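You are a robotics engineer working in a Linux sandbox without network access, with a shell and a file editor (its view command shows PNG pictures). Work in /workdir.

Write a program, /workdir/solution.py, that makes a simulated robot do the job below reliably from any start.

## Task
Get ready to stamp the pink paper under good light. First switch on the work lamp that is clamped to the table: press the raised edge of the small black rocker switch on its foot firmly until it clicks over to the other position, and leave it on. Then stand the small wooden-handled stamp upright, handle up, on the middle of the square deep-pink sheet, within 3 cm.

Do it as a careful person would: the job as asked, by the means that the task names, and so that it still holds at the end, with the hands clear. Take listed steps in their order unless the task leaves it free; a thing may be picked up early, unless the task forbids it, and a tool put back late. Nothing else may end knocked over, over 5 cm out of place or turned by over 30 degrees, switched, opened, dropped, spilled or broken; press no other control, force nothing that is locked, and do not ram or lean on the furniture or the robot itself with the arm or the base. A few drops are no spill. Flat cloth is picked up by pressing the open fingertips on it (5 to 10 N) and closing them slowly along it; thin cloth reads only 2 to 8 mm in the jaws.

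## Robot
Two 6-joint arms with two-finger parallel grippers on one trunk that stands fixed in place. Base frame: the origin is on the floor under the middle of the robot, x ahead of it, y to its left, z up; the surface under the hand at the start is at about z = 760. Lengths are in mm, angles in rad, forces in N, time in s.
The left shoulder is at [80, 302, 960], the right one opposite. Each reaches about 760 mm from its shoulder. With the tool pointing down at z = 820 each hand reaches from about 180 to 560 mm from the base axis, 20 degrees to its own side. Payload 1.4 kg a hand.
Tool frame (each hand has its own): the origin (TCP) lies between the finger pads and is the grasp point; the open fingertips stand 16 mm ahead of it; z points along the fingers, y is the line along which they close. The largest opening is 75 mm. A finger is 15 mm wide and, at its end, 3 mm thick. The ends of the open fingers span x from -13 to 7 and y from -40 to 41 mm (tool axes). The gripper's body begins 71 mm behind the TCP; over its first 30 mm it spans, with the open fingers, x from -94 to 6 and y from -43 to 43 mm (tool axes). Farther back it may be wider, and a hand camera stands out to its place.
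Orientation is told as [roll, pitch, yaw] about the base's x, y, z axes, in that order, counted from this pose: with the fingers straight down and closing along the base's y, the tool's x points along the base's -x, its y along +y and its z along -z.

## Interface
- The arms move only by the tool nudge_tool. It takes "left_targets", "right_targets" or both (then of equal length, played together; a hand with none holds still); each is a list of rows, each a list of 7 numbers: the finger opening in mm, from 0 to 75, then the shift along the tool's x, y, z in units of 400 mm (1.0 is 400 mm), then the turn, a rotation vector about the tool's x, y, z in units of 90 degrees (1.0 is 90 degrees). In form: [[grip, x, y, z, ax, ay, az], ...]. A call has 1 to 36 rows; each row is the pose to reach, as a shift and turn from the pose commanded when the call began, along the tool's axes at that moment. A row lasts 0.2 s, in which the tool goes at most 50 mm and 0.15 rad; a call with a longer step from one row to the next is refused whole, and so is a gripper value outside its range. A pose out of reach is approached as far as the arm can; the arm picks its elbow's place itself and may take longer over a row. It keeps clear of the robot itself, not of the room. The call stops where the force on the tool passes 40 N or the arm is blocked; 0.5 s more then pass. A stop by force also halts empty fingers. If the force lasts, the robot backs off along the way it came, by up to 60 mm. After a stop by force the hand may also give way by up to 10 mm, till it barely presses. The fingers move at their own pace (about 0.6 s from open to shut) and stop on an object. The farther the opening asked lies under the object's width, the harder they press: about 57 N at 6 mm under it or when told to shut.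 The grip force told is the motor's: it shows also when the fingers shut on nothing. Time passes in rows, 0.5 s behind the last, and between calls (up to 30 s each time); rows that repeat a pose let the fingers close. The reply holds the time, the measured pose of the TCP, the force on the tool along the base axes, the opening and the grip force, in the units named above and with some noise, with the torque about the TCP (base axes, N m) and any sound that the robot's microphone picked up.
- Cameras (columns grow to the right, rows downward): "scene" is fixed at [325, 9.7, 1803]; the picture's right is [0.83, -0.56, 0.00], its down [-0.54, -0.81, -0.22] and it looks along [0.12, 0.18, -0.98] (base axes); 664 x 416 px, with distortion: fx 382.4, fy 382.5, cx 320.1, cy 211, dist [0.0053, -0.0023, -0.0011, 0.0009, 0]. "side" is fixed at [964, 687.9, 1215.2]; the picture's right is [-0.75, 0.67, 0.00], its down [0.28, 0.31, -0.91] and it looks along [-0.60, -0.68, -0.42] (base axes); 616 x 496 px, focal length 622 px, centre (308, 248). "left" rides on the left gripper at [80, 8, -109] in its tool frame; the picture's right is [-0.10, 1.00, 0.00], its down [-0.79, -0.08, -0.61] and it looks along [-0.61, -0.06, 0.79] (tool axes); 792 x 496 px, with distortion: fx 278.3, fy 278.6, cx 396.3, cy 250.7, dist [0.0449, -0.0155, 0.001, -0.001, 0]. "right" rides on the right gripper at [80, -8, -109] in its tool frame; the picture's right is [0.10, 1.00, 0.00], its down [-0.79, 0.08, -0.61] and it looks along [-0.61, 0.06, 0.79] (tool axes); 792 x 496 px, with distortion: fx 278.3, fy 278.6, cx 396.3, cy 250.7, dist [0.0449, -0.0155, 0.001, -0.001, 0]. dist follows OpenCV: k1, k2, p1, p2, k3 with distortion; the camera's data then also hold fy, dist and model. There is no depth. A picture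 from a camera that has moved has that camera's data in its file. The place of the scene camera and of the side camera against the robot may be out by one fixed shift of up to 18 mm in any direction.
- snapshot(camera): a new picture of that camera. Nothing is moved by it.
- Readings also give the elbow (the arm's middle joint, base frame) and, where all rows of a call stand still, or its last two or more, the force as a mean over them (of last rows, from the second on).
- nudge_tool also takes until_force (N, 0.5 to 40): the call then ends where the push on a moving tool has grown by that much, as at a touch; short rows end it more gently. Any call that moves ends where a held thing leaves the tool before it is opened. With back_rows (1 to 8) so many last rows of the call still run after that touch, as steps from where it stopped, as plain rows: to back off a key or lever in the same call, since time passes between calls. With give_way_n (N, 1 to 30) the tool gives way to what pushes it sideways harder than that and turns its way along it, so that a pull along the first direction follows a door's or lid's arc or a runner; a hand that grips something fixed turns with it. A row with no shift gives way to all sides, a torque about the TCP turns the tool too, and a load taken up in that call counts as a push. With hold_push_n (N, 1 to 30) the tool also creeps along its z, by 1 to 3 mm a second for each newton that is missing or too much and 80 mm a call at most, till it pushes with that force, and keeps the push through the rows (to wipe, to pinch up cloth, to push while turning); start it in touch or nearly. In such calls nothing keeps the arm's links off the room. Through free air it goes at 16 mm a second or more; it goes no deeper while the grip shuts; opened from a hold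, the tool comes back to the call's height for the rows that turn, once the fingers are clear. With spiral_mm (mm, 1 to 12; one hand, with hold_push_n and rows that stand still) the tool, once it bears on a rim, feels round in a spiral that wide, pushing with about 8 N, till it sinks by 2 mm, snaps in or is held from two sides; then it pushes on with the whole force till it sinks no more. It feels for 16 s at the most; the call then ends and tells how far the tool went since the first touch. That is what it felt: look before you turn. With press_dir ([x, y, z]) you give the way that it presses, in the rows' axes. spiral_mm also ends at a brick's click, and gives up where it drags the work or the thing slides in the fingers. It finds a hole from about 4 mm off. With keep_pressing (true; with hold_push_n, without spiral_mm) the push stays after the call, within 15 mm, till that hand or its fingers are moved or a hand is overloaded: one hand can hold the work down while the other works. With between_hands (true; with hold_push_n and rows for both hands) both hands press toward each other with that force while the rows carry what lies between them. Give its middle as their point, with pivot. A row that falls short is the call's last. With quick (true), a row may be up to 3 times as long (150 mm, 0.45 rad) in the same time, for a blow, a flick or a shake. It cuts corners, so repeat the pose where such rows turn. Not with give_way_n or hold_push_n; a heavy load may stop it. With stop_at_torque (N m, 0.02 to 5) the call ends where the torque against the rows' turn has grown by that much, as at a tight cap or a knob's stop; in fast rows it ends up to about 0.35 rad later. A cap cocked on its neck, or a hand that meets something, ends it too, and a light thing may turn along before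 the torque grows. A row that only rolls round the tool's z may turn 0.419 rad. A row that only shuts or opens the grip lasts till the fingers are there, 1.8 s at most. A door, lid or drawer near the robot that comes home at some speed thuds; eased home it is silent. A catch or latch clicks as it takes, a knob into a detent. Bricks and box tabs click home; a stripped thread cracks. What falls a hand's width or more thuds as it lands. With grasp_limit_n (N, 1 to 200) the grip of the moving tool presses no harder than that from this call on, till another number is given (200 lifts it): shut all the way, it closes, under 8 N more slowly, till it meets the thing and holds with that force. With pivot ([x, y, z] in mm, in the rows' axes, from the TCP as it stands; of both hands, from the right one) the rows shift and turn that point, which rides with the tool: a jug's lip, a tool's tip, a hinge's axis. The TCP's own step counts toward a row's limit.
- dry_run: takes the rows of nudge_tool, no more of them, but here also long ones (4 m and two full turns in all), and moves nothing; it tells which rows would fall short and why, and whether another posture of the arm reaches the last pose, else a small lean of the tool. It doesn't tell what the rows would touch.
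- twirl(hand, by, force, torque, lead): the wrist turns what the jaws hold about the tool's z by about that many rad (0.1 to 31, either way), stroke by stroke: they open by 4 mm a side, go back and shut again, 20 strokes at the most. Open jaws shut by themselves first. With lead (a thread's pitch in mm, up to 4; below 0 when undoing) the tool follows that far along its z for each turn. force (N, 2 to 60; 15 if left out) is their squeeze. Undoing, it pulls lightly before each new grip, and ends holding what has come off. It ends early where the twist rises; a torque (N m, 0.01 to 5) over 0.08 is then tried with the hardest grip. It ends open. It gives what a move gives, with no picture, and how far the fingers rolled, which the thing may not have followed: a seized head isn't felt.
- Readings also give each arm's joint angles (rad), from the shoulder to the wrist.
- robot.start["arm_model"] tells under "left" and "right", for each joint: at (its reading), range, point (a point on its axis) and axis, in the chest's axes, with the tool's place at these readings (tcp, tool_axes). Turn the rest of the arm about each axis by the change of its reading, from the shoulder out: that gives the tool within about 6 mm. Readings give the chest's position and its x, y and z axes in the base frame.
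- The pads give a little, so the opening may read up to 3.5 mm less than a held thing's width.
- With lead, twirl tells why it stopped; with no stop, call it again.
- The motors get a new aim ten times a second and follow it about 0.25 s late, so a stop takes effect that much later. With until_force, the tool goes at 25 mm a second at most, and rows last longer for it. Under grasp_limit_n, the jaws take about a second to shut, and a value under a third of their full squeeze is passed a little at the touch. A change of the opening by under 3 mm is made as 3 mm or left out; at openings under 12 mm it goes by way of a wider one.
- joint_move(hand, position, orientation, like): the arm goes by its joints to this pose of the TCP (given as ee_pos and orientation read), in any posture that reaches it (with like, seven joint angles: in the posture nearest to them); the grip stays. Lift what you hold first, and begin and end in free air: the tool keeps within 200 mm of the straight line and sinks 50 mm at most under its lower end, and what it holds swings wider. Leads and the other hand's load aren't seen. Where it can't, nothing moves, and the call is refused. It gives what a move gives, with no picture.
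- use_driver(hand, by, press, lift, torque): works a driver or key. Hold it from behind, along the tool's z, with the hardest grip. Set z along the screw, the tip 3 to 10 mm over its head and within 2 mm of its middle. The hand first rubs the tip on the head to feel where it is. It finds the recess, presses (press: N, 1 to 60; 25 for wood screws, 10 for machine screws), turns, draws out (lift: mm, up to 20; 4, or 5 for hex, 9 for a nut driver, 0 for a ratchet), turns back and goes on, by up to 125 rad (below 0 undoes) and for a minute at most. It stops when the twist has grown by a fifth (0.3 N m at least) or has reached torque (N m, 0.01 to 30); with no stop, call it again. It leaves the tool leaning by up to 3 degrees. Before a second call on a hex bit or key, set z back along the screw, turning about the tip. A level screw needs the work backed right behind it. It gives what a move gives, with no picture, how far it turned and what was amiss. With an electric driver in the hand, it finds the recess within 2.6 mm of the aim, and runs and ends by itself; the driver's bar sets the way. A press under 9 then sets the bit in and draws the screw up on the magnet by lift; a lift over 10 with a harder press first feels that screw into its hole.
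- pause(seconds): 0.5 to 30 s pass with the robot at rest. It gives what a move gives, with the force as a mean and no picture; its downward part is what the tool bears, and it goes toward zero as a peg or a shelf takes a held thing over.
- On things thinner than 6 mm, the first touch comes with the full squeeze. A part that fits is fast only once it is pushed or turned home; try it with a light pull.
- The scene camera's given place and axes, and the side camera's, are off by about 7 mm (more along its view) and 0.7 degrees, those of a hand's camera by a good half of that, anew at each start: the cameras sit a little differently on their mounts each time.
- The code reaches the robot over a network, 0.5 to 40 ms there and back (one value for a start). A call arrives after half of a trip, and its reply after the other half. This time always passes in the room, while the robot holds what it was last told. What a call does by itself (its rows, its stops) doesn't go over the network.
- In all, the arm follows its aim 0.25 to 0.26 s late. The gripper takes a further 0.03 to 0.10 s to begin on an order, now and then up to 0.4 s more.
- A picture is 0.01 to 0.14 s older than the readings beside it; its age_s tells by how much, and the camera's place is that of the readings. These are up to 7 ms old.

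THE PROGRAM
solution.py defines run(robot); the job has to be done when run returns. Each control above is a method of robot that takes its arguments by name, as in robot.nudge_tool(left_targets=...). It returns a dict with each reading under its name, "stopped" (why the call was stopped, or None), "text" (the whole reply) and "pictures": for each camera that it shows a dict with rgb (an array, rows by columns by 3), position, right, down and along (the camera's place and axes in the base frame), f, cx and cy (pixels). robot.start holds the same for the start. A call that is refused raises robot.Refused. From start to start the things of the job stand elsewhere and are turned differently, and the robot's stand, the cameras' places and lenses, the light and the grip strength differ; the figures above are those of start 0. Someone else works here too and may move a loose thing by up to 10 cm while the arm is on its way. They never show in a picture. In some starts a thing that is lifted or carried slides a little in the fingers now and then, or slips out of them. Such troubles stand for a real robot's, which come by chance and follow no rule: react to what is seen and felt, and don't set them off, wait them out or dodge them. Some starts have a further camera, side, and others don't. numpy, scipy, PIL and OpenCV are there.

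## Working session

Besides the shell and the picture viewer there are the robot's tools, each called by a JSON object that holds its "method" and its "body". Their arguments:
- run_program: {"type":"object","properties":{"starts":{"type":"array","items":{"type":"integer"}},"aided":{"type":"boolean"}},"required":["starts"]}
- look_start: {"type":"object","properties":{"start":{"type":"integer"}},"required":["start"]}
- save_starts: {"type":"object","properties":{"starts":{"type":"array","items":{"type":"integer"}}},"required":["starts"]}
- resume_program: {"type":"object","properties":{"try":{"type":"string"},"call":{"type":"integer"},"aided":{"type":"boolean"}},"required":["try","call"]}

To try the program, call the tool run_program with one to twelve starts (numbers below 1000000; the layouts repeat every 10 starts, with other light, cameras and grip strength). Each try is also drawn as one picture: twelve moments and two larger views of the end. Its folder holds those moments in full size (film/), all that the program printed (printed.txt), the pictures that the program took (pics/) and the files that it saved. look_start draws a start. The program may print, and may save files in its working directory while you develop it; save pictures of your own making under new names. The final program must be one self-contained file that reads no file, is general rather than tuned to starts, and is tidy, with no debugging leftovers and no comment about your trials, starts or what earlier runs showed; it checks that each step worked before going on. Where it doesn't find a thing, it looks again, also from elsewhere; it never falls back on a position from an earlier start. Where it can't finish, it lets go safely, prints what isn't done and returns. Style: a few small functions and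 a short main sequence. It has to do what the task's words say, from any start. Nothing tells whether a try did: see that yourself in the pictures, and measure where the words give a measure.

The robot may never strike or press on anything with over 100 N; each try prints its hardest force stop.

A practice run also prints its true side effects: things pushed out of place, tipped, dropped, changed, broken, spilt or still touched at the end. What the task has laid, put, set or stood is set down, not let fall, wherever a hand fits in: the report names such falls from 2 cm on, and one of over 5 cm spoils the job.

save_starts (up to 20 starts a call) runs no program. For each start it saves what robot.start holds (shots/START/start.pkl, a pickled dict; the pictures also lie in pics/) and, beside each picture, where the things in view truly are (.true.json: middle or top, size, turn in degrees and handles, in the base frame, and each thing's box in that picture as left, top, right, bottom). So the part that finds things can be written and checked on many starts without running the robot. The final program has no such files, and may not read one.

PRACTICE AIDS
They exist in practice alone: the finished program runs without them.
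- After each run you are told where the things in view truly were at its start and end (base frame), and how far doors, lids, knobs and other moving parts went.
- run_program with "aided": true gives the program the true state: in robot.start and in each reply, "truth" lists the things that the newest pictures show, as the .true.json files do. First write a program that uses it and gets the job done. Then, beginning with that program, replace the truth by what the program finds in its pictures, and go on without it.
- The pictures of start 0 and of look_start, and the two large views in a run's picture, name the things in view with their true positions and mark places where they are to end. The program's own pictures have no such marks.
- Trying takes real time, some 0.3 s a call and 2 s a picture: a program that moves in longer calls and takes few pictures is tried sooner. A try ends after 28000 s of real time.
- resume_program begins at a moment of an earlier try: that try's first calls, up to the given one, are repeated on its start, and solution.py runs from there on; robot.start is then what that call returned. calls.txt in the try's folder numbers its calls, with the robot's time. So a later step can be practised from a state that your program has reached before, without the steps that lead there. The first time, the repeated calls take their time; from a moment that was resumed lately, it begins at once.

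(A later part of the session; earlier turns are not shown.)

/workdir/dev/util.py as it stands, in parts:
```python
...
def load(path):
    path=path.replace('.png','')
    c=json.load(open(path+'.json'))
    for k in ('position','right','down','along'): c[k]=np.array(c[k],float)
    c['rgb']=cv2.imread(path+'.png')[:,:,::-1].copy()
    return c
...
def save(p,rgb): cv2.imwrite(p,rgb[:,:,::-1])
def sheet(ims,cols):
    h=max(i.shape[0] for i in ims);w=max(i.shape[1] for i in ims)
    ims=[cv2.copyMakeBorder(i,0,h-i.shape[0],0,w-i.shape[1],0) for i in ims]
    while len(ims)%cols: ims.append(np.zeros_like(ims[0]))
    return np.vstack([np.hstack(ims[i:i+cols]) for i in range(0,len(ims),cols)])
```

```bash
cd /workdir/dev; cat see.py
```

```text
import itertools
from collections import namedtuple

import cv2
import numpy as np
from scipy.ndimage import map_coordinates
from scipy.optimize import least_squares
from scipy.spatial.transform import Rotation

TABLE = 760.0
UP = np.array([0.0, 0.0, 1.0])


def unit(v):
    return v / np.linalg.norm(v, axis=-1, keepdims=True)


def turn(axes, degrees):
    return Rotation.from_euler(axes, degrees, degrees=True).as_matrix()


def upright(rot):
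    return turn("z", np.degrees(np.arctan2(rot[1, 0], rot[0, 0])))


def box(xs, ys, zs):
    return np.array(list(itertools.product(xs, ys, zs)), float)


def lathe(*profile, y=0):
    a = np.linspace(0, 2 * np.pi, 24, endpoint=False)
    return np.vstack([np.c_[r * np.cos(a), y + r * np.sin(a), np.full(24, z)] for r, z in profile])


def rocker(degrees):
    return box((-7, 7), (-10, 10), (0.5, 6)) @ turn("x", degrees).T + 23 * UP


Shape = namedtuple("Shape", "parts yaws")
Seen = namedtuple("Seen", "pos rot score")
FOOT = box((-29, 29), (-25, 75), (0, 20))
LAMP = Shape([(FOOT, "white"), (rocker(-12), "black")], range(0, 360, 15))
STAMP = Shape([(box((-17, 17), (-17, 17), (1, 17)), "wood"),
               (lathe((6, 17), (6, 28)), "brown"),
               (lathe((6, 28), (12.5, 51), (11, 57), (6, 62)), "brown")], range(0, 90, 15))
SHEET = Shape([(box((-74, 74), (-74, 74), (0,)), "pink")], range(0, 90, 15))

FINGER = np.array([(6, 37.8, 15), (6, 40, 15), (-4, 37.5, 15), (6, 43.5, -4), (-20, 37.7, -2)])
FINGERS = Shape([(FINGER, "black"), (FINGER * [1, -1, 1], "black")], [])


class View:
    def __init__(self, picture, shift=0, fixed=True):
        self.fixed = fixed
        self.place = np.array(picture["position"]) + shift
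        self.axes = np.array([picture["right"], picture["down"], picture["along"]])
        self.focal = np.array([picture["f"], picture.get("fy", picture["f"])])
        self.centre = np.array([picture["cx"], picture["cy"]])
        lens = np.vstack([np.c_[np.diag(self.focal), self.centre], UP])
        rgb = cv2.undistort(picture["rgb"], lens, np.array(picture.get("dist", [0.0] * 5), float))
        rgb = cv2.GaussianBlur(rgb.astype(np.float32), (0, 0), 0.7) + 2
        lit = rgb[rgb.mean(2) > 40][::7]
        self.rgb = rgb = rgb / np.median(lit / lit.mean(1, keepdims=True), 0)
        hue, sat, val = cv2.split(cv2.cvtColor(rgb, cv2.COLOR_RGB2HSV))
        coloured = sat * val > 14
        white = rgb.min(2)
        maps = {"pink": coloured & (hue > 312) & (hue < 348) & (sat > 0.33),
                "brown": coloured & (hue > 5) & (hue < 24.5) & (sat > 0.33) & (sat < 1.22 - hue / 55),
                "wood": coloured & (hue > 24.5) & (hue < 47) & (sat > 0.2) & (sat < 0.75),
                "white": white / 150, "black": -white / 150}
        self.maps = {name: m.astype(np.float32) for name, m in maps.items()}

    def pixels(self, points):
        local = (points - self.place) @ self.axes.T
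        return self.centre + self.focal * local[..., :2] / np.maximum(local[..., 2:], 5)

    def ray(self, pixel):
        return unit(np.append((pixel - self.centre) / self.focal, 1) @ self.axes)

    def scale(self, point):
        return self.focal[0] / max((point - self.place) @ self.axes[2], 50)


def likeness(view, shape, pos, rot):
    outlines = [view.pixels(pos + corners @ rot.T) for corners, _ in shape.parts]
    rim = int(np.clip(7 * view.scale(pos), 3, 14))
    low = np.maximum(np.vstack(outlines).min(0) - rim, 0).astype(int)
    high = np.minimum(np.vstack(outlines).max(0) + rim + 2, view.rgb.shape[1::-1]).astype(int)
    if (high - low).min() < 8:
        return 0
    colours = list(dict.fromkeys(colour for _, colour in shape.parts))
    label = np.zeros((high - low)[::-1], np.uint8)
    for outline, (_, colour) in zip(outlines, shape.parts):
        hull = cv2.convexHull(np.round(8 * (outline - low)).astype(np.int32))
        cv2.fillConvexPoly(label, hull, 1 + colours.index(colour), shift=3)
    scores = []
    for k, colour in enumerate(colours):
        inside = (label == k + 1).astype(np.uint8)
        near = cv2.dilate(inside, np.ones((2 * rim + 1,) * 2, np.uint8)) > 0
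        seen = view.maps[colour][low[1]:high[1], low[0]:high[0]][near]
        if inside.sum() < 8 or inside[near].all() or seen.std() < 0.03:
            return 0
        scores.append(max(np.corrcoef(inside[near], seen)[0, 1], 0))
    return np.prod(scores) ** (1 / len(scores))


def edges(view, corners, image, reach):
    """Points on a convex part's outline, their normals in the picture and the edge pixels found nearby."""
    ring = corners[cv2.convexHull(view.pixels(corners).astype(np.float32), returnPoints=False).ravel()]
    ring = np.vstack([ring, ring[:1]])
    run = np.append(0, np.cumsum(np.linalg.norm(np.diff(ring, axis=0), axis=1)))
    at = np.linspace(0, run[-1], 70, endpoint=False)
    points, ahead = (np.stack([np.interp(s, run, c) for c in ring.T], 1) for s in (at, at + 0.05))
    pixels = view.pixels(points)
    normals = unit((view.pixels(ahead) - pixels) @ [[0, -1], [1, 0]] + 1e-9)
    steps = np.arange(-reach - 1, reach + 1.01, 0.25)
    line = pixels[:, None] + steps[:, None] * normals[:, None]
    values = np.stack([map_coordinates(c, line.T[::-1], order=1, cval=np.nan).T for c in cv2.split(image)])
    drop = np.nan_to_num(values[..., :-8] - values[..., 8:])
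    drop = drop[0] if image.ndim == 2 else np.linalg.norm(drop, axis=0) / 100
    best = (drop * (1 - 0.3 * abs(steps[4:-4]) / reach)).argmax(1)
    top = drop[np.arange(len(best)), best]
    weight = np.maximum(drop - 0.6 * top[:, None], 0) * (abs(np.arange(drop.shape[1]) - best[:, None]) < 7) + 1e-9
    found = pixels + normals * (weight @ steps[4:-4] / weight.sum(1))[:, None]
    good = (top > 0.12) & (best > 0) & (best < drop.shape[1] - 1)
    return points[good], normals[good], found[good]


def fit(view, shape, guess, doubt, slack):
    """Slide and turn the shape from a guess, known within doubt (mm, rad), till its outline lies on the edges."""
    def posed(x):
        return guess.pos + x[:3], Rotation.from_rotvec(x[3:]).as_matrix() @ guess.rot

    def misfit(x):
        pos, rot = posed(x)
        off = ((view.pixels(pos + points @ rot.T) - pixels) * normals).sum(1) / (reach / 4)
        return np.append(np.arcsinh(off) * np.sqrt(30 / len(off)), x / doubt)

    x = np.zeros(6)
    for reach in [*np.geomspace(max(slack * view.scale(guess.pos), 3), 2.5, 4), 2]:
        pos, rot = posed(x)
        found = [edges(view, pos + corners @ rot.T, view.maps[colour] if reach > 2 else view.rgb, reach)
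                 for corners, colour in shape.parts]
        points, normals, pixels = (np.vstack(f) for f in zip(*found))
        if len(points) < 15:
            return guess._replace(score=0)
        points = (points - pos) @ rot
        x = least_squares(misfit, x, x_scale=[1, 1, 1, 0.01, 0.01, 0.01], max_nfev=12).x
    return Seen(*posed(x), likeness(view, shape, *posed(x)))


def blobs(view, colour):
    mask = view.maps[colour] > 0.5
    if colour == "black":
        white = view.maps["white"]
        size = int(22 * view.scale(view.place + view.axes[2] * max(view.place[2] - TABLE, 120))) | 1
        around = cv2.morphologyEx(white, cv2.MORPH_CLOSE, np.ones((size + 4, size + 4), np.uint8))
        mask = (white < 0.7 * around) & (around > 0.35)
    _, _, stats, centres = cv2.connectedComponentsWithStats(mask.astype(np.uint8))
    return [(c, area) for c, area in zip(centres[1:], stats[1:, 4]) if area > 8]


def search(view, shape, near=None):
    corners, colour = shape.parts[-1]
    middle = corners[:, 2].mean()
    guesses = [Seen(near.pos, upright(near.rot), 1)] if near else []
    for pixel, area in blobs(view, colour):
        ray = view.ray(pixel)
        if near:
            distance = np.linalg.norm(near.pos + middle * UP - view.place)
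        else:
            distance = (TABLE + middle - view.place[2]) / min(ray[2], -0.01)
        pos = view.place + distance * ray - middle * UP
        expected = cv2.contourArea(cv2.convexHull(view.pixels(pos + corners).astype(np.float32)))
        if 150 < pos[0] < 900 and abs(pos[1]) < 700 and 0.2 < area / (expected + 1) < 2.5:
            options = [Seen(pos, turn("z", yaw), likeness(view, shape, pos, turn("z", yaw))) for yaw in shape.yaws]
            guesses.append(max(options, key=lambda g: g.score))
    guesses.sort(key=lambda g: -g.score)
    slack = 0.2 * np.ptp(shape.parts[0][0][:, 0])
    doubt = [100, 100, 6, 0.01, 0.01, 1] if view.fixed else [100, 100, 20, 0.05, 0.05, 1]
    return max((fit(view, shape, g, doubt, slack) for g in guesses[:4]), key=lambda g: g.score, default=Seen(None, None, 0))
```

```bash
cd /workdir/dev; cat move.py dbg.py exp1.py
```

```text
DOWN = np.diag([-1.0, 1.0, -1.0])
SIDES = {"left": 1, "right": -1}
OPEN = 75


class Failed(Exception):
    pass


def dot(a, b):
    return (a * b).sum(-1, keepdims=True)


def aim(yaw, tilt, roll=0):
    """Tool axes: fingers down, leant forward by tilt and to the left by roll, turned by yaw (degrees)."""
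    return turn("xyz", np.stack(np.broadcast_arrays(roll, np.negative(tilt), yaw), -1)) @ DOWN


def body(sign, pos, rot, grip):
    """Balls that cover an arm at these tool poses, their radii, and how far its joints are from their limits."""
    x, z = rot[..., 0], rot[..., 2]
    wrist = pos - 44 * x - 166 * z
    base = np.array([60, 300 * sign, 960])
    out = unit((wrist - base) * [1, 1, 0])
    across = np.cross(UP, out)
    link = unit(z - dot(z, across) * across)
    ahead = np.cross(link, across)
    shoulder, knuckle = base + 20 * out, wrist - 74 * link
    span = np.linalg.norm(knuckle - shoulder, axis=1, keepdims=True)
    way = (knuckle - shoulder) / span
    along = np.minimum((span ** 2 + 264 ** 2 - 252 ** 2) / (2 * span), 264)
    elbow = shoulder + along * way + np.sqrt(264 ** 2 - along ** 2) * np.cross(way, across)
    bend = np.arctan2(dot(np.cross(knuckle - elbow, link), across), dot(knuckle - elbow, link))
    roll = np.arccos(np.clip(dot(-x, ahead), -1, 1))
    spare = np.hstack([516 - span, span - 95, 200 * (1.54 - abs(bend - 0.24)), 200 * (2 - roll), 200 * (0.9 - abs(dot(z, across)))])
    w = grip / 2
    half = np.array([(0, w + 2, 10, 7), (-10, w + 2, -15, 14), (-8, w + 10, -50, 16), (-90, w + 2, -58, 10),
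                     (-8, 33, -80, 14), (-80, 33, -80, 14)])
    hand = np.vstack([half, half * [1, -1, 1, 1], [(-44, 0, -depth, 31) for depth in (110, 140, 170, 200)],
                      [(40, 4 * sign, -118, 8), (87, 8 * sign, -118, 15)]])
    links = [wrist + 45 * ahead, wrist + 65 * ahead, *np.linspace(knuckle, elbow, 7), *np.linspace(elbow, shoulder, 7)[1:4]]
    balls = np.hstack([pos[:, None] + hand[:, :3] @ rot.transpose(0, 2, 1), np.stack(links, 1)])
    return balls, np.append(hand[:, 3], [40] * len(links)), spare.min(1)


def line(start, end, count):
    """Evenly spaced tool poses after start, up to end."""
    share = np.arange(1, count + 1)[:, None] / count
    spin = Rotation.from_matrix(end[1] @ start[1].T).as_rotvec()
    return start[0] + share * (end[0] - start[0]), Rotation.from_rotvec(share * spin).as_matrix() @ start[1]


class Arm:
    def __init__(self, robot, side, room):
        self.robot, self.side, self.sign, self.room = robot, side, SIDES[side], room
        self.reply, self.grip, self.mount = robot.start, OPEN, None

    def read(self, name):
        return np.array(self.reply[f"{self.side}_{name}"], float)

    @property
    def pose(self):
        return self.read("ee_pos"), Rotation.from_euler("xyz", self.read("orientation")).as_matrix() @ DOWN

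    def view(self):
        picture = self.robot.snapshot(camera=self.side)["pictures"][self.side]
        return View(picture, 0 if self.mount is None else self.pose[1] @ self.mount, fixed=False)

    def move(self, pos=None, rot=None, step=30, **options):
        """One straight move."""
        here, axes = self.pose
        shift = np.zeros(3) if pos is None else axes.T @ (pos - here)
        spin = np.zeros(3) if rot is None else Rotation.from_matrix(axes.T @ rot).as_rotvec()
        count = int(np.clip(np.ceil(max(np.linalg.norm(shift) / step, np.linalg.norm(spin) / 0.1)), 1, 34))
        shares = [*np.linspace(0, 1, count + 1)[1:], 1, 1]
        rows = [[self.grip, *(s * shift / 400).tolist(), *(s * spin / (np.pi / 2)).tolist()] for s in shares]
        self.reply = self.robot.nudge_tool(**{f"{self.side}_targets": rows}, **options)
        log('move', self.side, pos, 'err', None if pos is None else self.pose[0] - pos, 'F', self.read('wrist_force'), 'w', self.read('width'), self.reply['stopped'], extra(self.reply))  #DBG

    def margin(self, pos, rot, grip):
        """For each pose, the least of the distances to spare from the room and from the joint limits."""
        balls, radii, spare = body(self.sign, pos, rot, grip)
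        gaps = [balls[..., 2] - TABLE - 8, np.linalg.norm(np.maximum(abs(balls - [55, 0, 845]) - [120, 420, 32], 0), axis=-1) - 8]
        for owner, rods in self.room.items():
            for a, b, radius in rods if owner != self.side else []:
                share = np.clip(dot(balls - a, b - a) / (dot(b - a, b - a) + 1e-6), 0, 1)
                gaps.append(np.linalg.norm(balls - a - share * (b - a), axis=-1) - radius)
        return np.minimum((np.min(gaps, 0) - radii).min(1), spare - 5)

    def travel(self, pos, rot, level=False):
        """Go to a pose, by way of another one if the straight line is not clear."""
        start, end = self.pose, (pos, rot)
        wanted = min(10, *self.margin(*map(np.array, zip(start, end)), self.grip)) - 3
        middle = line(start, end, 2)
        offsets = box((0, -100, 100, -200), (0, -120, 120), (0,) if level else (0, -60, 60))
        routes = [[end]] + [[(middle[0][0] + offset, axes), end] for offset in sorted(offsets, key=np.linalg.norm)
                            for axes in (middle[1][0], start[1], rot)]
        for route in routes:
            legs = [line(a, b, 20) for a, b in zip([start, *route], route)]
            if min(self.margin(*leg, self.grip).min() for leg in legs) >= wanted:
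                log('travel', self.side, 'legs', len(route), 'wanted', wanted)  #DBG
                for leg in route:
                    self.move(*leg)
                    if self.reply["stopped"]:
                        raise Failed(f"the {self.side} arm was stopped: {self.reply['stopped']}")
                balls, radii, _ = body(self.sign, pos[None], rot[None], self.grip)
                self.room[self.side] = [(b, b, r + 25) for b, r in zip(balls[0], radii)]
                return
        raise Failed(f"the {self.side} arm has no clear way")

    def around(self, heading, radius, height, tilt):
        """Go to the clearest of a few poses about the shoulder; heading is in degrees outward."""
        yaws = self.sign * (heading + np.array([0, 15, -15, 30, -30]))
        pos = [60, 300 * self.sign, height] + radius * turn("z", yaws[:, None])[..., 0]
        best = np.minimum(self.margin(pos, aim(yaws, tilt), self.grip), 20).argmax()
        self.travel(pos[best], aim(yaws[best], tilt))

    def park(self):
        self.around(25, 250, 910, 0)

    def calibrate(self):
        """Find how the camera sits on the hand from the open fingers, held up against the wall."""
        for heading in (-25, 0, -50):
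            if self.mount is None:
                self.grip = OPEN
                self.around(heading, 330, 950, 62)
                pos, rot = self.pose
                fingers = fit(self.view(), FINGERS, Seen(pos, rot, 0), [6, 6, 6, 0.005, 0.005, 0.005], 8)
                log('fingers', self.side, rot.T @ (pos - fingers.pos), fingers.score)  #DBG
                if fingers.score > 0.5:
                    self.mount = rot.T @ (pos - fingers.pos)
        if self.mount is None:
            raise Failed("the hand camera does not show the fingers")


def rods(thing, *parts):
    return [(thing.pos + upright(thing.rot) @ a, thing.pos + upright(thing.rot) @ b, radius) for a, b, radius in parts]


LAMP_RODS = [((0, 50, 0), (0, 50, 495), 26), ((0, 50, 495), (0, -380, 495), 32), ((-60, -403, 455), (60, -403, 455), 70)]
STAMP_RODS = [((0, 0, 10), (0, 0, 45), 35)]
PRESS_POINT = np.array([0, -6.5, 30])


def press_pose(arms, lamp):
    yaw, tilt, roll = box(range(-30, 31, 5), range(0, 56, 5), range(0, 36, 5)).T
    rot = upright(lamp.rot) @ aim(yaw, tilt, roll)
    pos = lamp.pos + upright(lamp.rot) @ PRESS_POINT - 16 * rot[..., 2]
    lean = np.degrees(np.arccos(np.clip(-rot[:, 2, 2], -1, 1)))
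    options = []
    for arm in arms:
        spare = body(arm.sign, pos, rot, 0)[2]
        margin = np.minimum(arm.margin(pos, rot, 0), arm.margin(pos + 30 * UP, rot, 0))
        merit = 2 * np.minimum(margin, 15) + np.minimum(spare, 35) - 0.5 * lean - 0.2 * abs(yaw)
        k = merit.argmax()
        log('press option', arm.side, yaw[k], tilt[k], roll[k], 'margin', margin[k], 'spare', spare[k], merit[k])  #DBG
        options.append((merit[k], arm.sign, arm, rot[k]))
    return max(options)[2:]

def log(*a):  #DBG
    with np.printoptions(precision=1, suppress=True, linewidth=200):  #DBG
        print(*[round(float(x), 2) if isinstance(x, (float, np.floating)) else x for x in a])  #DBG
def extra(r):  #DBG
    return {k: v for k, v in r.items() if not k.startswith(('left', 'right', 'chest')) and k not in ('text', 'truth', 'pictures', 'stopped', 'arm_model')}  #DBG
def ang(rot):  #DBG
    return Rotation.from_matrix(rot).as_euler('xyz', degrees=True)  #DBG


def locate(views, shape):
    return max((search(v, shape) for v in views), key=lambda s: s.score)


def run(robot):
    room = {}
    arms = [Arm(robot, side, room) for side in SIDES]
    views = [View(robot.start['pictures'][c], 0, c == 'scene') for c in ('scene', 'left', 'right')]
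    lamp = locate(views, LAMP)
    log('lamp', lamp.pos, ang(lamp.rot), lamp.score)
    room['lamp'] = rods(lamp, *LAMP_RODS)
    for arm in arms:
        arm.park()
    scene = View(robot.snapshot(camera='scene')['pictures']['scene'])
    stamp = locate([scene] + views, STAMP)
    room['stamp'] = rods(stamp, *STAMP_RODS)
    arm, rot = press_pose(arms, lamp)
    arm.calibrate()
    arm.grip = 0
    for away, up in ((50, 60), (15, 35), (0, 15), (0, 15), (0, 15)):
        target = lamp.pos + lamp.rot @ (PRESS_POINT + [0, -away, up]) - 16 * rot[:, 2]
        arm.travel(target, rot)
        lamp = search(arm.view(), LAMP, lamp)
        room['lamp'] = rods(lamp, *LAMP_RODS)
        pos, r = arm.pose
        log('lamp', lamp.pos, ang(lamp.rot), lamp.score, 'tip', lamp.rot.T @ (pos + 16 * r[:, 2] - lamp.pos) - PRESS_POINT)
    robot.snapshot(camera='side')
    start = arm.pose[0]
    arm.move(start - 30 * lamp.rot[:, 2], step=3, until_force=4)
    log(arm.reply['text'])
    arm.view()
    for k in range(14):
        arm.move(arm.pose[0] - 4 * lamp.rot[:, 2])
        log('   at', arm.pose[0] - start, ang(arm.pose[1] @ rot.T), arm.read('mean force'), arm.read('joint angles') * 57.3, [t['now'] for t in arm.reply['truth'] if t['name'] == 'lamp switch'])
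        if 'click' in arm.reply['text']:
            log(arm.reply['text'])
            break
    arm.view()
    robot.snapshot(camera='side')
    arm.move(arm.pose[0] + (4 * k + 30) * UP)
    arm.move(start)
    arm.view()
    arm.park()
    robot.snapshot(camera='scene')
```

```bash
cd /workdir; cut -c1-260 runs/003_start1/printed.txt | head -90; ls runs/003_start1 runs/003_start1/pics; cat dev/util.py dev/track.py
```

```text
lamp [487.3 205.2 760.2] [ 0.2  0.1 -0.8] 0.83
travel left legs 1 wanted 7
move left [286.6 405.7 910. ] err [1.8 0.6 3.4] F [0.6 0.  1.3] w 75.0 None {'t': 3.6}
travel right legs 1 wanted 7
move right [ 286.6 -405.7  910. ] err [ 0.7 -1.3 -1.7] F [ 2.2 -0.7  0.6] w 75.0 None {'t': 5.7}
press option left 0.0 5.0 20.0 margin 18.33 spare 43.01 54.7
press option right 0.0 35.0 30.0 margin 18.63 spare 34.5 42.09
travel left legs 1 wanted 7
move left [359.1 160.5 950. ] err [-0.9 -0.3  1.5] F [-0.6  1.2  2. ] w 75.0 None {'t': 10.2}
fingers left [ 2.2  0.2 -2.3] 0.51
travel left legs 1 wanted 1.05
move left [485.2 142.9 864.9] err [-2.3 -1.3  1.1] F [-8.1  3.6 -0.5] w 0.0 None {'t': 13.6}
lamp [476.  211.6 754.1] [0.9 2.5 2.5] 0.85 tip [  1.3 -56.8  68.1]
travel left legs 1 wanted 2.75
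move left [478.4 183.8 833.6] err [-0.6  0.9 -9.6] F [11.6 -4.4 -1.9] w 0.0 None {'t': 15.4}
lamp [480.4 211.6 755.5] [-0.7  1.6  2. ] 0.78 tip [ -3.7 -15.4  23.2]
travel left legs 1 wanted 7
move left [480.5 200.2 815.5] err [ 0.1  1.6 -0.3] F [ 6.  -3.2 -0.5] w 0.0 None {'t': 17.0}
lamp [481.1 211.5 756.8] [-1.7  0.9  1.7] 0.71 tip [ 0.   1.  13.3]
travel left legs 1 wanted 7
move left [480.6 200.9 817. ] err [-1.   0.8 -1.6] F [ 1.6 -1.2 -0.5] w 0.0 None {'t': 18.5}
lamp [480.6 211.2 756.6] [-1.8  1.   1.6] 0.72 tip [-0.6  1.1 13.6]
travel left legs 1 wanted 7
move left [480.1 200.7 816.8] err [0.5 0.7 0.2] F [ 2.4 -0.4 -1.6] w 0.0 None {'t': 19.9}
lamp [480.9 210.9 756.7] [-1.8  0.7  1.6] 0.73 tip [ 0.5  1.  15.2]
move left [480.3 200.4 787. ] err [ 1.5  0.3 26.6] F [-2.4  0.9 -0.2] w 0.0 stopped in row 3 (left hand): the force on the tool changed by as much as was asked; the commanded pose now lies on the row's line, as far along as the tool got {'t': 21.4, 'stopped in
t: 21.4
left_ee_pos: [481.8, 200.7, 813.6]
left_orientation: [0.347, -0.096, -0.014]
left_wrist_force: [-2.4, 0.9, -0.2]
left_torque: [0.0, -0.09, 0.05]
left_width: 0.0
left_finger_force: 40.8
left_joint angles: [0.335, 0.949, 0.0, 1.126, 1.089, 1.93, 0.342]
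left_elbow: [281.9, 223.1, 1114.1]
right_ee_pos: [286.9, -406.6, 908.0]
right_orientation: [-0.003, 0.002, -0.438]
right_wrist_force: [0.0, 0.8, -0.7]
right_torque: [-0.02, 0.02, -0.02]
right_width: 75.0
right_finger_force: 0.0
right_joint angles: [-0.438, 0.129, 0.0, 1.977, 1.037, 1.574, 0.0]
right_elbow: [108.9, -322.8, 1221.9]
left joints allow a turn about the tool's z of: [2.443, -1.745]
chest position: [0.2, 0.1, 960.1]
chest axes: [[1.0, 0.0, 0.0], [0.0, 1.0, 0.0], [0.0, 0.0, 1.0]]
stopped in row 3 (left hand): the force on the tool changed by as much as was asked; the commanded pose now lies on the row's line, as far along as the tool got
move left [481.8 200.6 809.6] err [ 2.6 -1.   2.9] F [ 3.1  0.  -0.3] w 0.0 None {'t': 22.6}
   at [ 3.8 -1.8 -4.5] [-0.3 -1.1  0.1] [ 4.1 -1.5  0.1] [ 19.2  54.4   0.   64.7  61.6 110.6  19.7] [-12.0]
move left [484.4 199.5 808.5] err [0.2 0.  1.5] F [ 2.2 -0.4  0.6] w 0.0 None {'t': 23.7}
   at [ 4.  -1.9 -7. ] [-0.4 -1.4  0.1] [ 1.5 -0.2  1.2] [ 19.2  54.4   0.   65.2  60.8 110.6  19.7] [-12.0]
move left [484.6 199.4 806. ] err [-0.2 -0.2  1.7] F [ 2.4 -0.3  0.4] w 0.0 None {'t': 24.8}
   at [ 3.8 -2.2 -9.3] [-0.4 -1.5  0.1] [ 2.  -0.6  1. ] [ 19.2  54.4   0.   65.7  60.2 110.6  19.7] [-12.0]
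move left [484.4 199.1 803.7] err [ 1.7 -0.9  3.3] F [-0.4 -0.2  1. ] w 0.0 None {'t': 25.9}
   at [  5.5  -3.2 -10. ] [-0.6 -1.9 -0. ] [ 1.  -0.4  1.5] [ 19.3  54.5   0.   65.8  59.7 110.6  19.7] [-12.0]
move left [486.1 198.1 803. ] err [-0.4  0.2  1.1] F [0.9 0.1 2.7] w 0.0 None {'t': 27.0}
   at [  5.1  -3.1 -12.9] [-0.7 -1.8 -0. ] [-0.3 -0.   2.9] [ 19.3  54.7   0.   66.1  59.2 110.6  19.7] [-10.8]
move left [485.7 198.2 800.1] err [0.1 0.  3.8] F [1.7 0.  3.5] w 0.0 None {'t': 28.1}
   at [  5.2  -3.2 -13.1] [-0.5 -1.8 -0. ] [ 0.8 -0.5  4.8] [ 19.3  54.7   0.   66.1  59.2 110.6  19.7] [-10.9]
move left [485.8 198.1 799.9] err [-0.1 -0.1  3.8] F [ 1.5 -1.9  5.6] w 0.0 None {'t': 29.3}
   at [  5.1  -3.4 -13.3] [-0.5 -1.9 -0. ] [ 2.  -1.4  5.5] [ 19.3  54.7   0.   66.2  59.1 110.6  19.7] [-10.6]
move left [485.7 197.9 799.7] err [ 1.1 -0.6 -0.3] F [ 0.1 -0.7  5.1] w 0.0 None {'t': 30.4, 'heard': 'click'}
   at [  6.2  -4.1 -17.6] [-0.7 -2.2 -0. ] [ 0.2 -0.6  5.5] [ 19.3  55.    0.   66.5  58.1 110.5  19.7] [12.0]
t: 30.4
left_ee_pos: [486.8, 197.3, 799.4]
left_orientation: [0.337, -0.126, -0.014]
left_wrist_force: [0.1, -0.7, 5.1]
left_mean force: [0.2, -0.56, 5.47]
left_torque: [-0.04, 0.05, 0.04]
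left_width: 0.0
left_finger_force: 40.7
left_joint angles: [0.337, 0.96, 0.0, 1.161, 1.014, 1.929, 0.344]
left_elbow: [283.0, 222.0, 1111.2]
right_ee_pos: [286.8, -406.6, 908.0]
right_orientation: [-0.003, 0.002, -0.438]
right_wrist_force: [0.2, 0.5, 0.2]
right_mean force: [0.54, -0.03, -0.01]
right_torque: [0.03, 0.02, 0.01]
right_width: 75.0
right_finger_force: 0.1
right_joint angles: [-0.438, 0.129, 0.0, 1.977, 1.037, 1.574, 0.0]
right_elbow: [108.9, -322.8, 1221.9]
left joints allow a turn about the tool's z of: [2.443, -1.745]
chest position: [0.1, -0.0, 960.1]
chest axes: [[1.0, 0.0, 0.0001], [0.0, 1.0, 0.0001], [-0.0001, -0.0001, 1.0]]
heard: click
move left [486.8 197.3 857.4] err [ -6.2   1.9 -25.7] F [ 1.8 -0.4 -2.2] w 0.0 None {'t': 31.8}
move left [480.6 201.4 817. ] err [ 2.5 -1.9  6.9] F [ 2.1 -1.  -0.4] w 0.0 None {'t': 32.9}
travel left legs 2 wanted 7
move left [284.8 182.6 867. ] err [2.2 3.4 1. ] F [ 2.4 -0.2 -0.4] w 0.0 None {'t': 35.5}
runs/003_start1:
calls.txt
film
film.png
pics
printed.txt
solution.py

runs/003_start1/pics:
000_left.json
000_left.png
000_right.json
000_right.png
000_scene.json
000_scene.png
000_side.json
000_side.png
004_scene.json
004_scene.png
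006_left.json
006_left.png
009_left.json
009_left.png
011_left.json
011_left.png
013_left.json
013_left.png
015_left.json
015_left.png
018_left.json
018_left.png
019_side.json
019_side.png
021_left.json
021_left.png
031_left.json
031_left.png
032_side.json
032_side.png
036_left.json
036_left.png
040_scene.json
040_scene.png
import cv2, numpy as np, json, glob, pickle
def load(path):
    path=path.replace('.png','')
    c=json.load(open(path+'.json'))
    for k in ('position','right','down','along'): c[k]=np.array(c[k],float)
    c['rgb']=cv2.imread(path+'.png')[:,:,::-1].copy()
    return c
def K(c): return np.array([[c['f'],0,c['cx']],[0,c.get('fy',c['f']),c['cy']],[0,0,1.]])
def D(c): return np.array(c.get('dist') if c.get('dist') is not None else [0]*5,float)
def RC(c): return np.array([c['right'],c['down'],c['along']]).T
def proj(c,P):
    P=np.asarray(P,float).reshape(-1,3)
    q=(P-c['position'])@RC(c)
    return cv2.projectPoints(q,np.zeros(3),np.zeros(3),K(c),D(c))[0].reshape(-1,2)
def ray(c,uv):
    n=cv2.undistortPoints(np.asarray(uv,float).reshape(-1,1,2),K(c),D(c)).reshape(-1,2)
    return np.c_[n,np.ones(len(n))]@RC(c).T
def hit(c,uv,z):
    r=ray(c,uv); return c['position']+r*((z-c['position'][2])/r[:,2:3])
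def tri(pairs):
    A=np.zeros((3,3));b=np.zeros(3)
    for c,uv in pairs:
        r=ray(c,uv)[0]; r/=np.linalg.norm(r); M=np.eye(3)-np.outer(r,r); A+=M;b+=M@c['position']
    return np.linalg.solve(A,b)
def truth(s):
    T={}
    for f in glob.glob(f'/workdir/shots/{s}/pics/*.true.json'):
        for t in json.load(open(f))['things']: T[t['name']]=t
    return T
def crop(img,x0,y0,x1,y1,k,gamma=1.0,grid=20):
    im=img[y0:y1,x0:x1]
    im=(255*(im/255.)**gamma).astype(np.uint8)
    im=cv2.resize(im,None,fx=k,fy=k,interpolation=cv2.INTER_CUBIC)
    if grid:
        for x in range((x0//grid+1)*grid,x1,grid):
            X=int((x-x0+.5)*k); cv2.line(im,(X,0),(X,8),(0,255,255),1); cv2.putText(im,str(x),(X-10,20),0,.35,(0,255,255),1)
        for y in range((y0//grid+1)*grid,y1,grid):
            Y=int((y-y0+.5)*k); cv2.line(im,(0,Y),(8,Y),(0,255,255),1); cv2.putText(im,str(y),(10,Y+4),0,.35,(0,255,255),1)
    return im
def save(p,rgb): cv2.imwrite(p,rgb[:,:,::-1])
def sheet(ims,cols):
    h=max(i.shape[0] for i in ims);w=max(i.shape[1] for i in ims)
    ims=[cv2.copyMakeBorder(i,0,h-i.shape[0],0,w-i.shape[1],0) for i in ims]
    while len(ims)%cols: ims.append(np.zeros_like(ims[0]))
    return np.vstack([np.hstack(ims[i:i+cols]) for i in range(0,len(ims),cols)])
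"""Development only: true pose of a camera from the known papers."""
from util import *
from scipy.spatial.transform import Rotation as Rot
from scipy.optimize import least_squares
from scipy.ndimage import map_coordinates
np.set_printoptions(precision=1,suppress=True,linewidth=200)
O=np.array([485,210,0.])
def sq(c,w,h,deg):
    a=np.radians(deg);u=np.array([np.cos(a),np.sin(a),0]);v=np.array([-u[1],u[0],0])
    return np.array([np.array(c)+sx*w/2*u+sy*h/2*v for sx,sy in((1,-1),(1,1),(-1,1),(-1,-1))])
POLY={'pink':sq([620,60,760.2],148,148,5)-O,'yellow':sq([750,-140,760.2],148,210,-4)-O,'green':sq([520,-130,760.5],170,150,6)-O}
RIM={'left':75.,'front':-340.}
def chans(rgb):
    f=rgb.astype(np.float32);R,G,B=f[...,0],f[...,1],f[...,2]
    return {'pink':np.minimum(R-G,2*(B-G)+30),'yellow':np.minimum(R,G*1.2)-B-20,'green':G-np.maximum(R,B),'wood':R-B}
def model(origin,rim=True):
    S=[]
    for k,P in POLY.items():
        P=P+origin;c=P.mean(0)
        for i in range(4):
            if k=='green' and i in(1,3): continue
            a,b=P[i],P[(i+1)%4]
            for t in np.linspace(.04,.96,24): S.append((k,a+t*(b-a),(b-a)/np.linalg.norm(b-a),((a+b)/2-c)/np.linalg.norm((a+b)/2-c)))
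    if rim:
        for x in np.linspace(-320,-50,24).tolist()+np.linspace(60,400,12).tolist(): S.append(('wood',origin+[x,RIM['left'],760],np.array([1.,0,0]),np.array([0,-1.,0])))
        for y in np.linspace(-800,50,36): S.append(('wood',origin+[RIM['front'],y,760],np.array([0,1.,0]),np.array([1.,0,0])))
    return S
def moved(c,x):
    R=Rot.from_rotvec(x[3:]).as_matrix()
    d=dict(c);d['position']=c['position']+x[:3]
    for k in('right','down','along'): d[k]=R@c[k]
    return d
def track(c,origin,rim=True,draw=None):
    ch={k:cv2.GaussianBlur(v,(0,0),.8) for k,v in chans(c['rgb']).items()}
    S=model(origin,rim);P=np.array([s[1] for s in S]);Tn=np.array([s[2] for s in S]);N=np.array([s[3] for s in S])
    x=np.zeros(6);H,W=c['rgb'].shape[:2]
    dark=c['rgb'].astype(float)
    for rad,sc in((36,6),(24,4),(14,2),(8,1),(4,.6),(3,.4)):
        d=moved(c,x);q=(P-d['position'])@RC(d)
        ok=(q[:,2]>20)&(abs(q[:,0])<1.5*q[:,2])&(abs(q[:,1])<q[:,2])
        u=proj(d,P);t=proj(d,P+Tn)-u;t/=np.linalg.norm(t,axis=1)[:,None]+1e-9;n=np.c_[t[:,1],-t[:,0]];n*=np.sign(((proj(d,P+N)-u)*n).sum(1))[:,None]
        I=[];U=[]
        s=np.arange(-rad,rad+.01,.25)
        for i in np.flatnonzero(ok):
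            L=u[i]+s[:,None]*n[i]
            if not(3<u[i,0]<W-4 and 3<u[i,1]<H-4): continue
            v=map_coordinates(ch[S[i][0]],[L[:,1],L[:,0]],order=1,mode='nearest')
            g=v[:-8]-v[8:];j=g.argmax()
            thr={'pink':30,'yellow':45,'green':14,'wood':25}[S[i][0]]
            if g[j]<thr or j==0 or j==len(g)-1: continue
            lo=max(0,j-6);w=np.clip(g[lo:j+7]-g[j]*.5,0,None);sj=(s[lo+4:lo+4+len(w)]*w).sum()/w.sum()
            I.append(i);U.append(u[i]+sj*n[i])
        if len(I)<12: return None
        I=np.array(I);U=np.array(U)
        def res(x): return np.r_[((proj(moved(c,x),P[I])-U)*n[I]).sum(1),x[:3]/15*sc,x[3:]/.1*sc]
        r=least_squares(res,x,loss='cauchy',f_scale=sc,x_scale=[1,1,1,.003,.003,.003]);x=r.x
    e=res(x)[:-6];good=abs(e)<1
    J=r.jac;cov=np.linalg.inv(J.T@J)*.3**2
    if draw is not None:
        for p,g in zip(U,good): cv2.circle(draw,tuple(int(round(a)) for a in p),2,(0,255,0) if g else (255,0,0),-1)
        for p in proj(moved(c,x),P[ok]): 
            if abs(p).max()<2000: cv2.circle(draw,tuple(int(round(a)) for a in p),1,(0,255,255),-1)
    return moved(c,x),x,good.sum(),np.sqrt(np.diag(cov))
def origin(s):
    T=truth(s%10); p=T['lamp switch']['pivot']; return np.array([p[0],p[1],0.])
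if __name__=='__main__':
    ims=[]
    for n in ('000','004','009','014','019','044'):
        c=load(f'../runs/002_start1/pics/{n}_left'); im=c['rgb'].copy()
        r=track(c,O,False,im)
        d,x,g,sd=r
        print(n,x[:3],np.degrees(x[3:]),g,sd[:3],np.degrees(sd[3:]))
        if n=='000': print(hit(d,[(400,10),(409,200)],760)-O)
        if n=='009': print(hit(d,[(1379-792,5),(1353-792,130)],760)-O)
        ims.append(im)
    save('/tmp/a.png',sheet(ims,2))
    c=load('../shots/3/pics/000_left'); d=track(c,origin(3),False)[0]; print(hit(d,[(426,562-496),(100,585-496),(426,760-496),(437,547-496)],760)-origin(3))
    c=load('../shots/0/pics/000_scene'); d=track(c,origin(0),False)[0]; print(hit(d,[(229,177),(468,31)],760)-origin(0))
```

```bash
cd /workdir/dev; python3 -c "
from util import *
ims=[load(f'../runs/003_start1/pics/{n}_left')['rgb'] for n in ('006','009','018','021','031','036')]
save('/tmp/a.png',sheet(ims,2))
ims=[load(f'../runs/003_start1/pics/{n}')['rgb'] for n in ('004_scene','040_scene','019_side','032_side')]
save('/tmp/b.png',sheet(ims,2))
"
```

```text
(no output)
```

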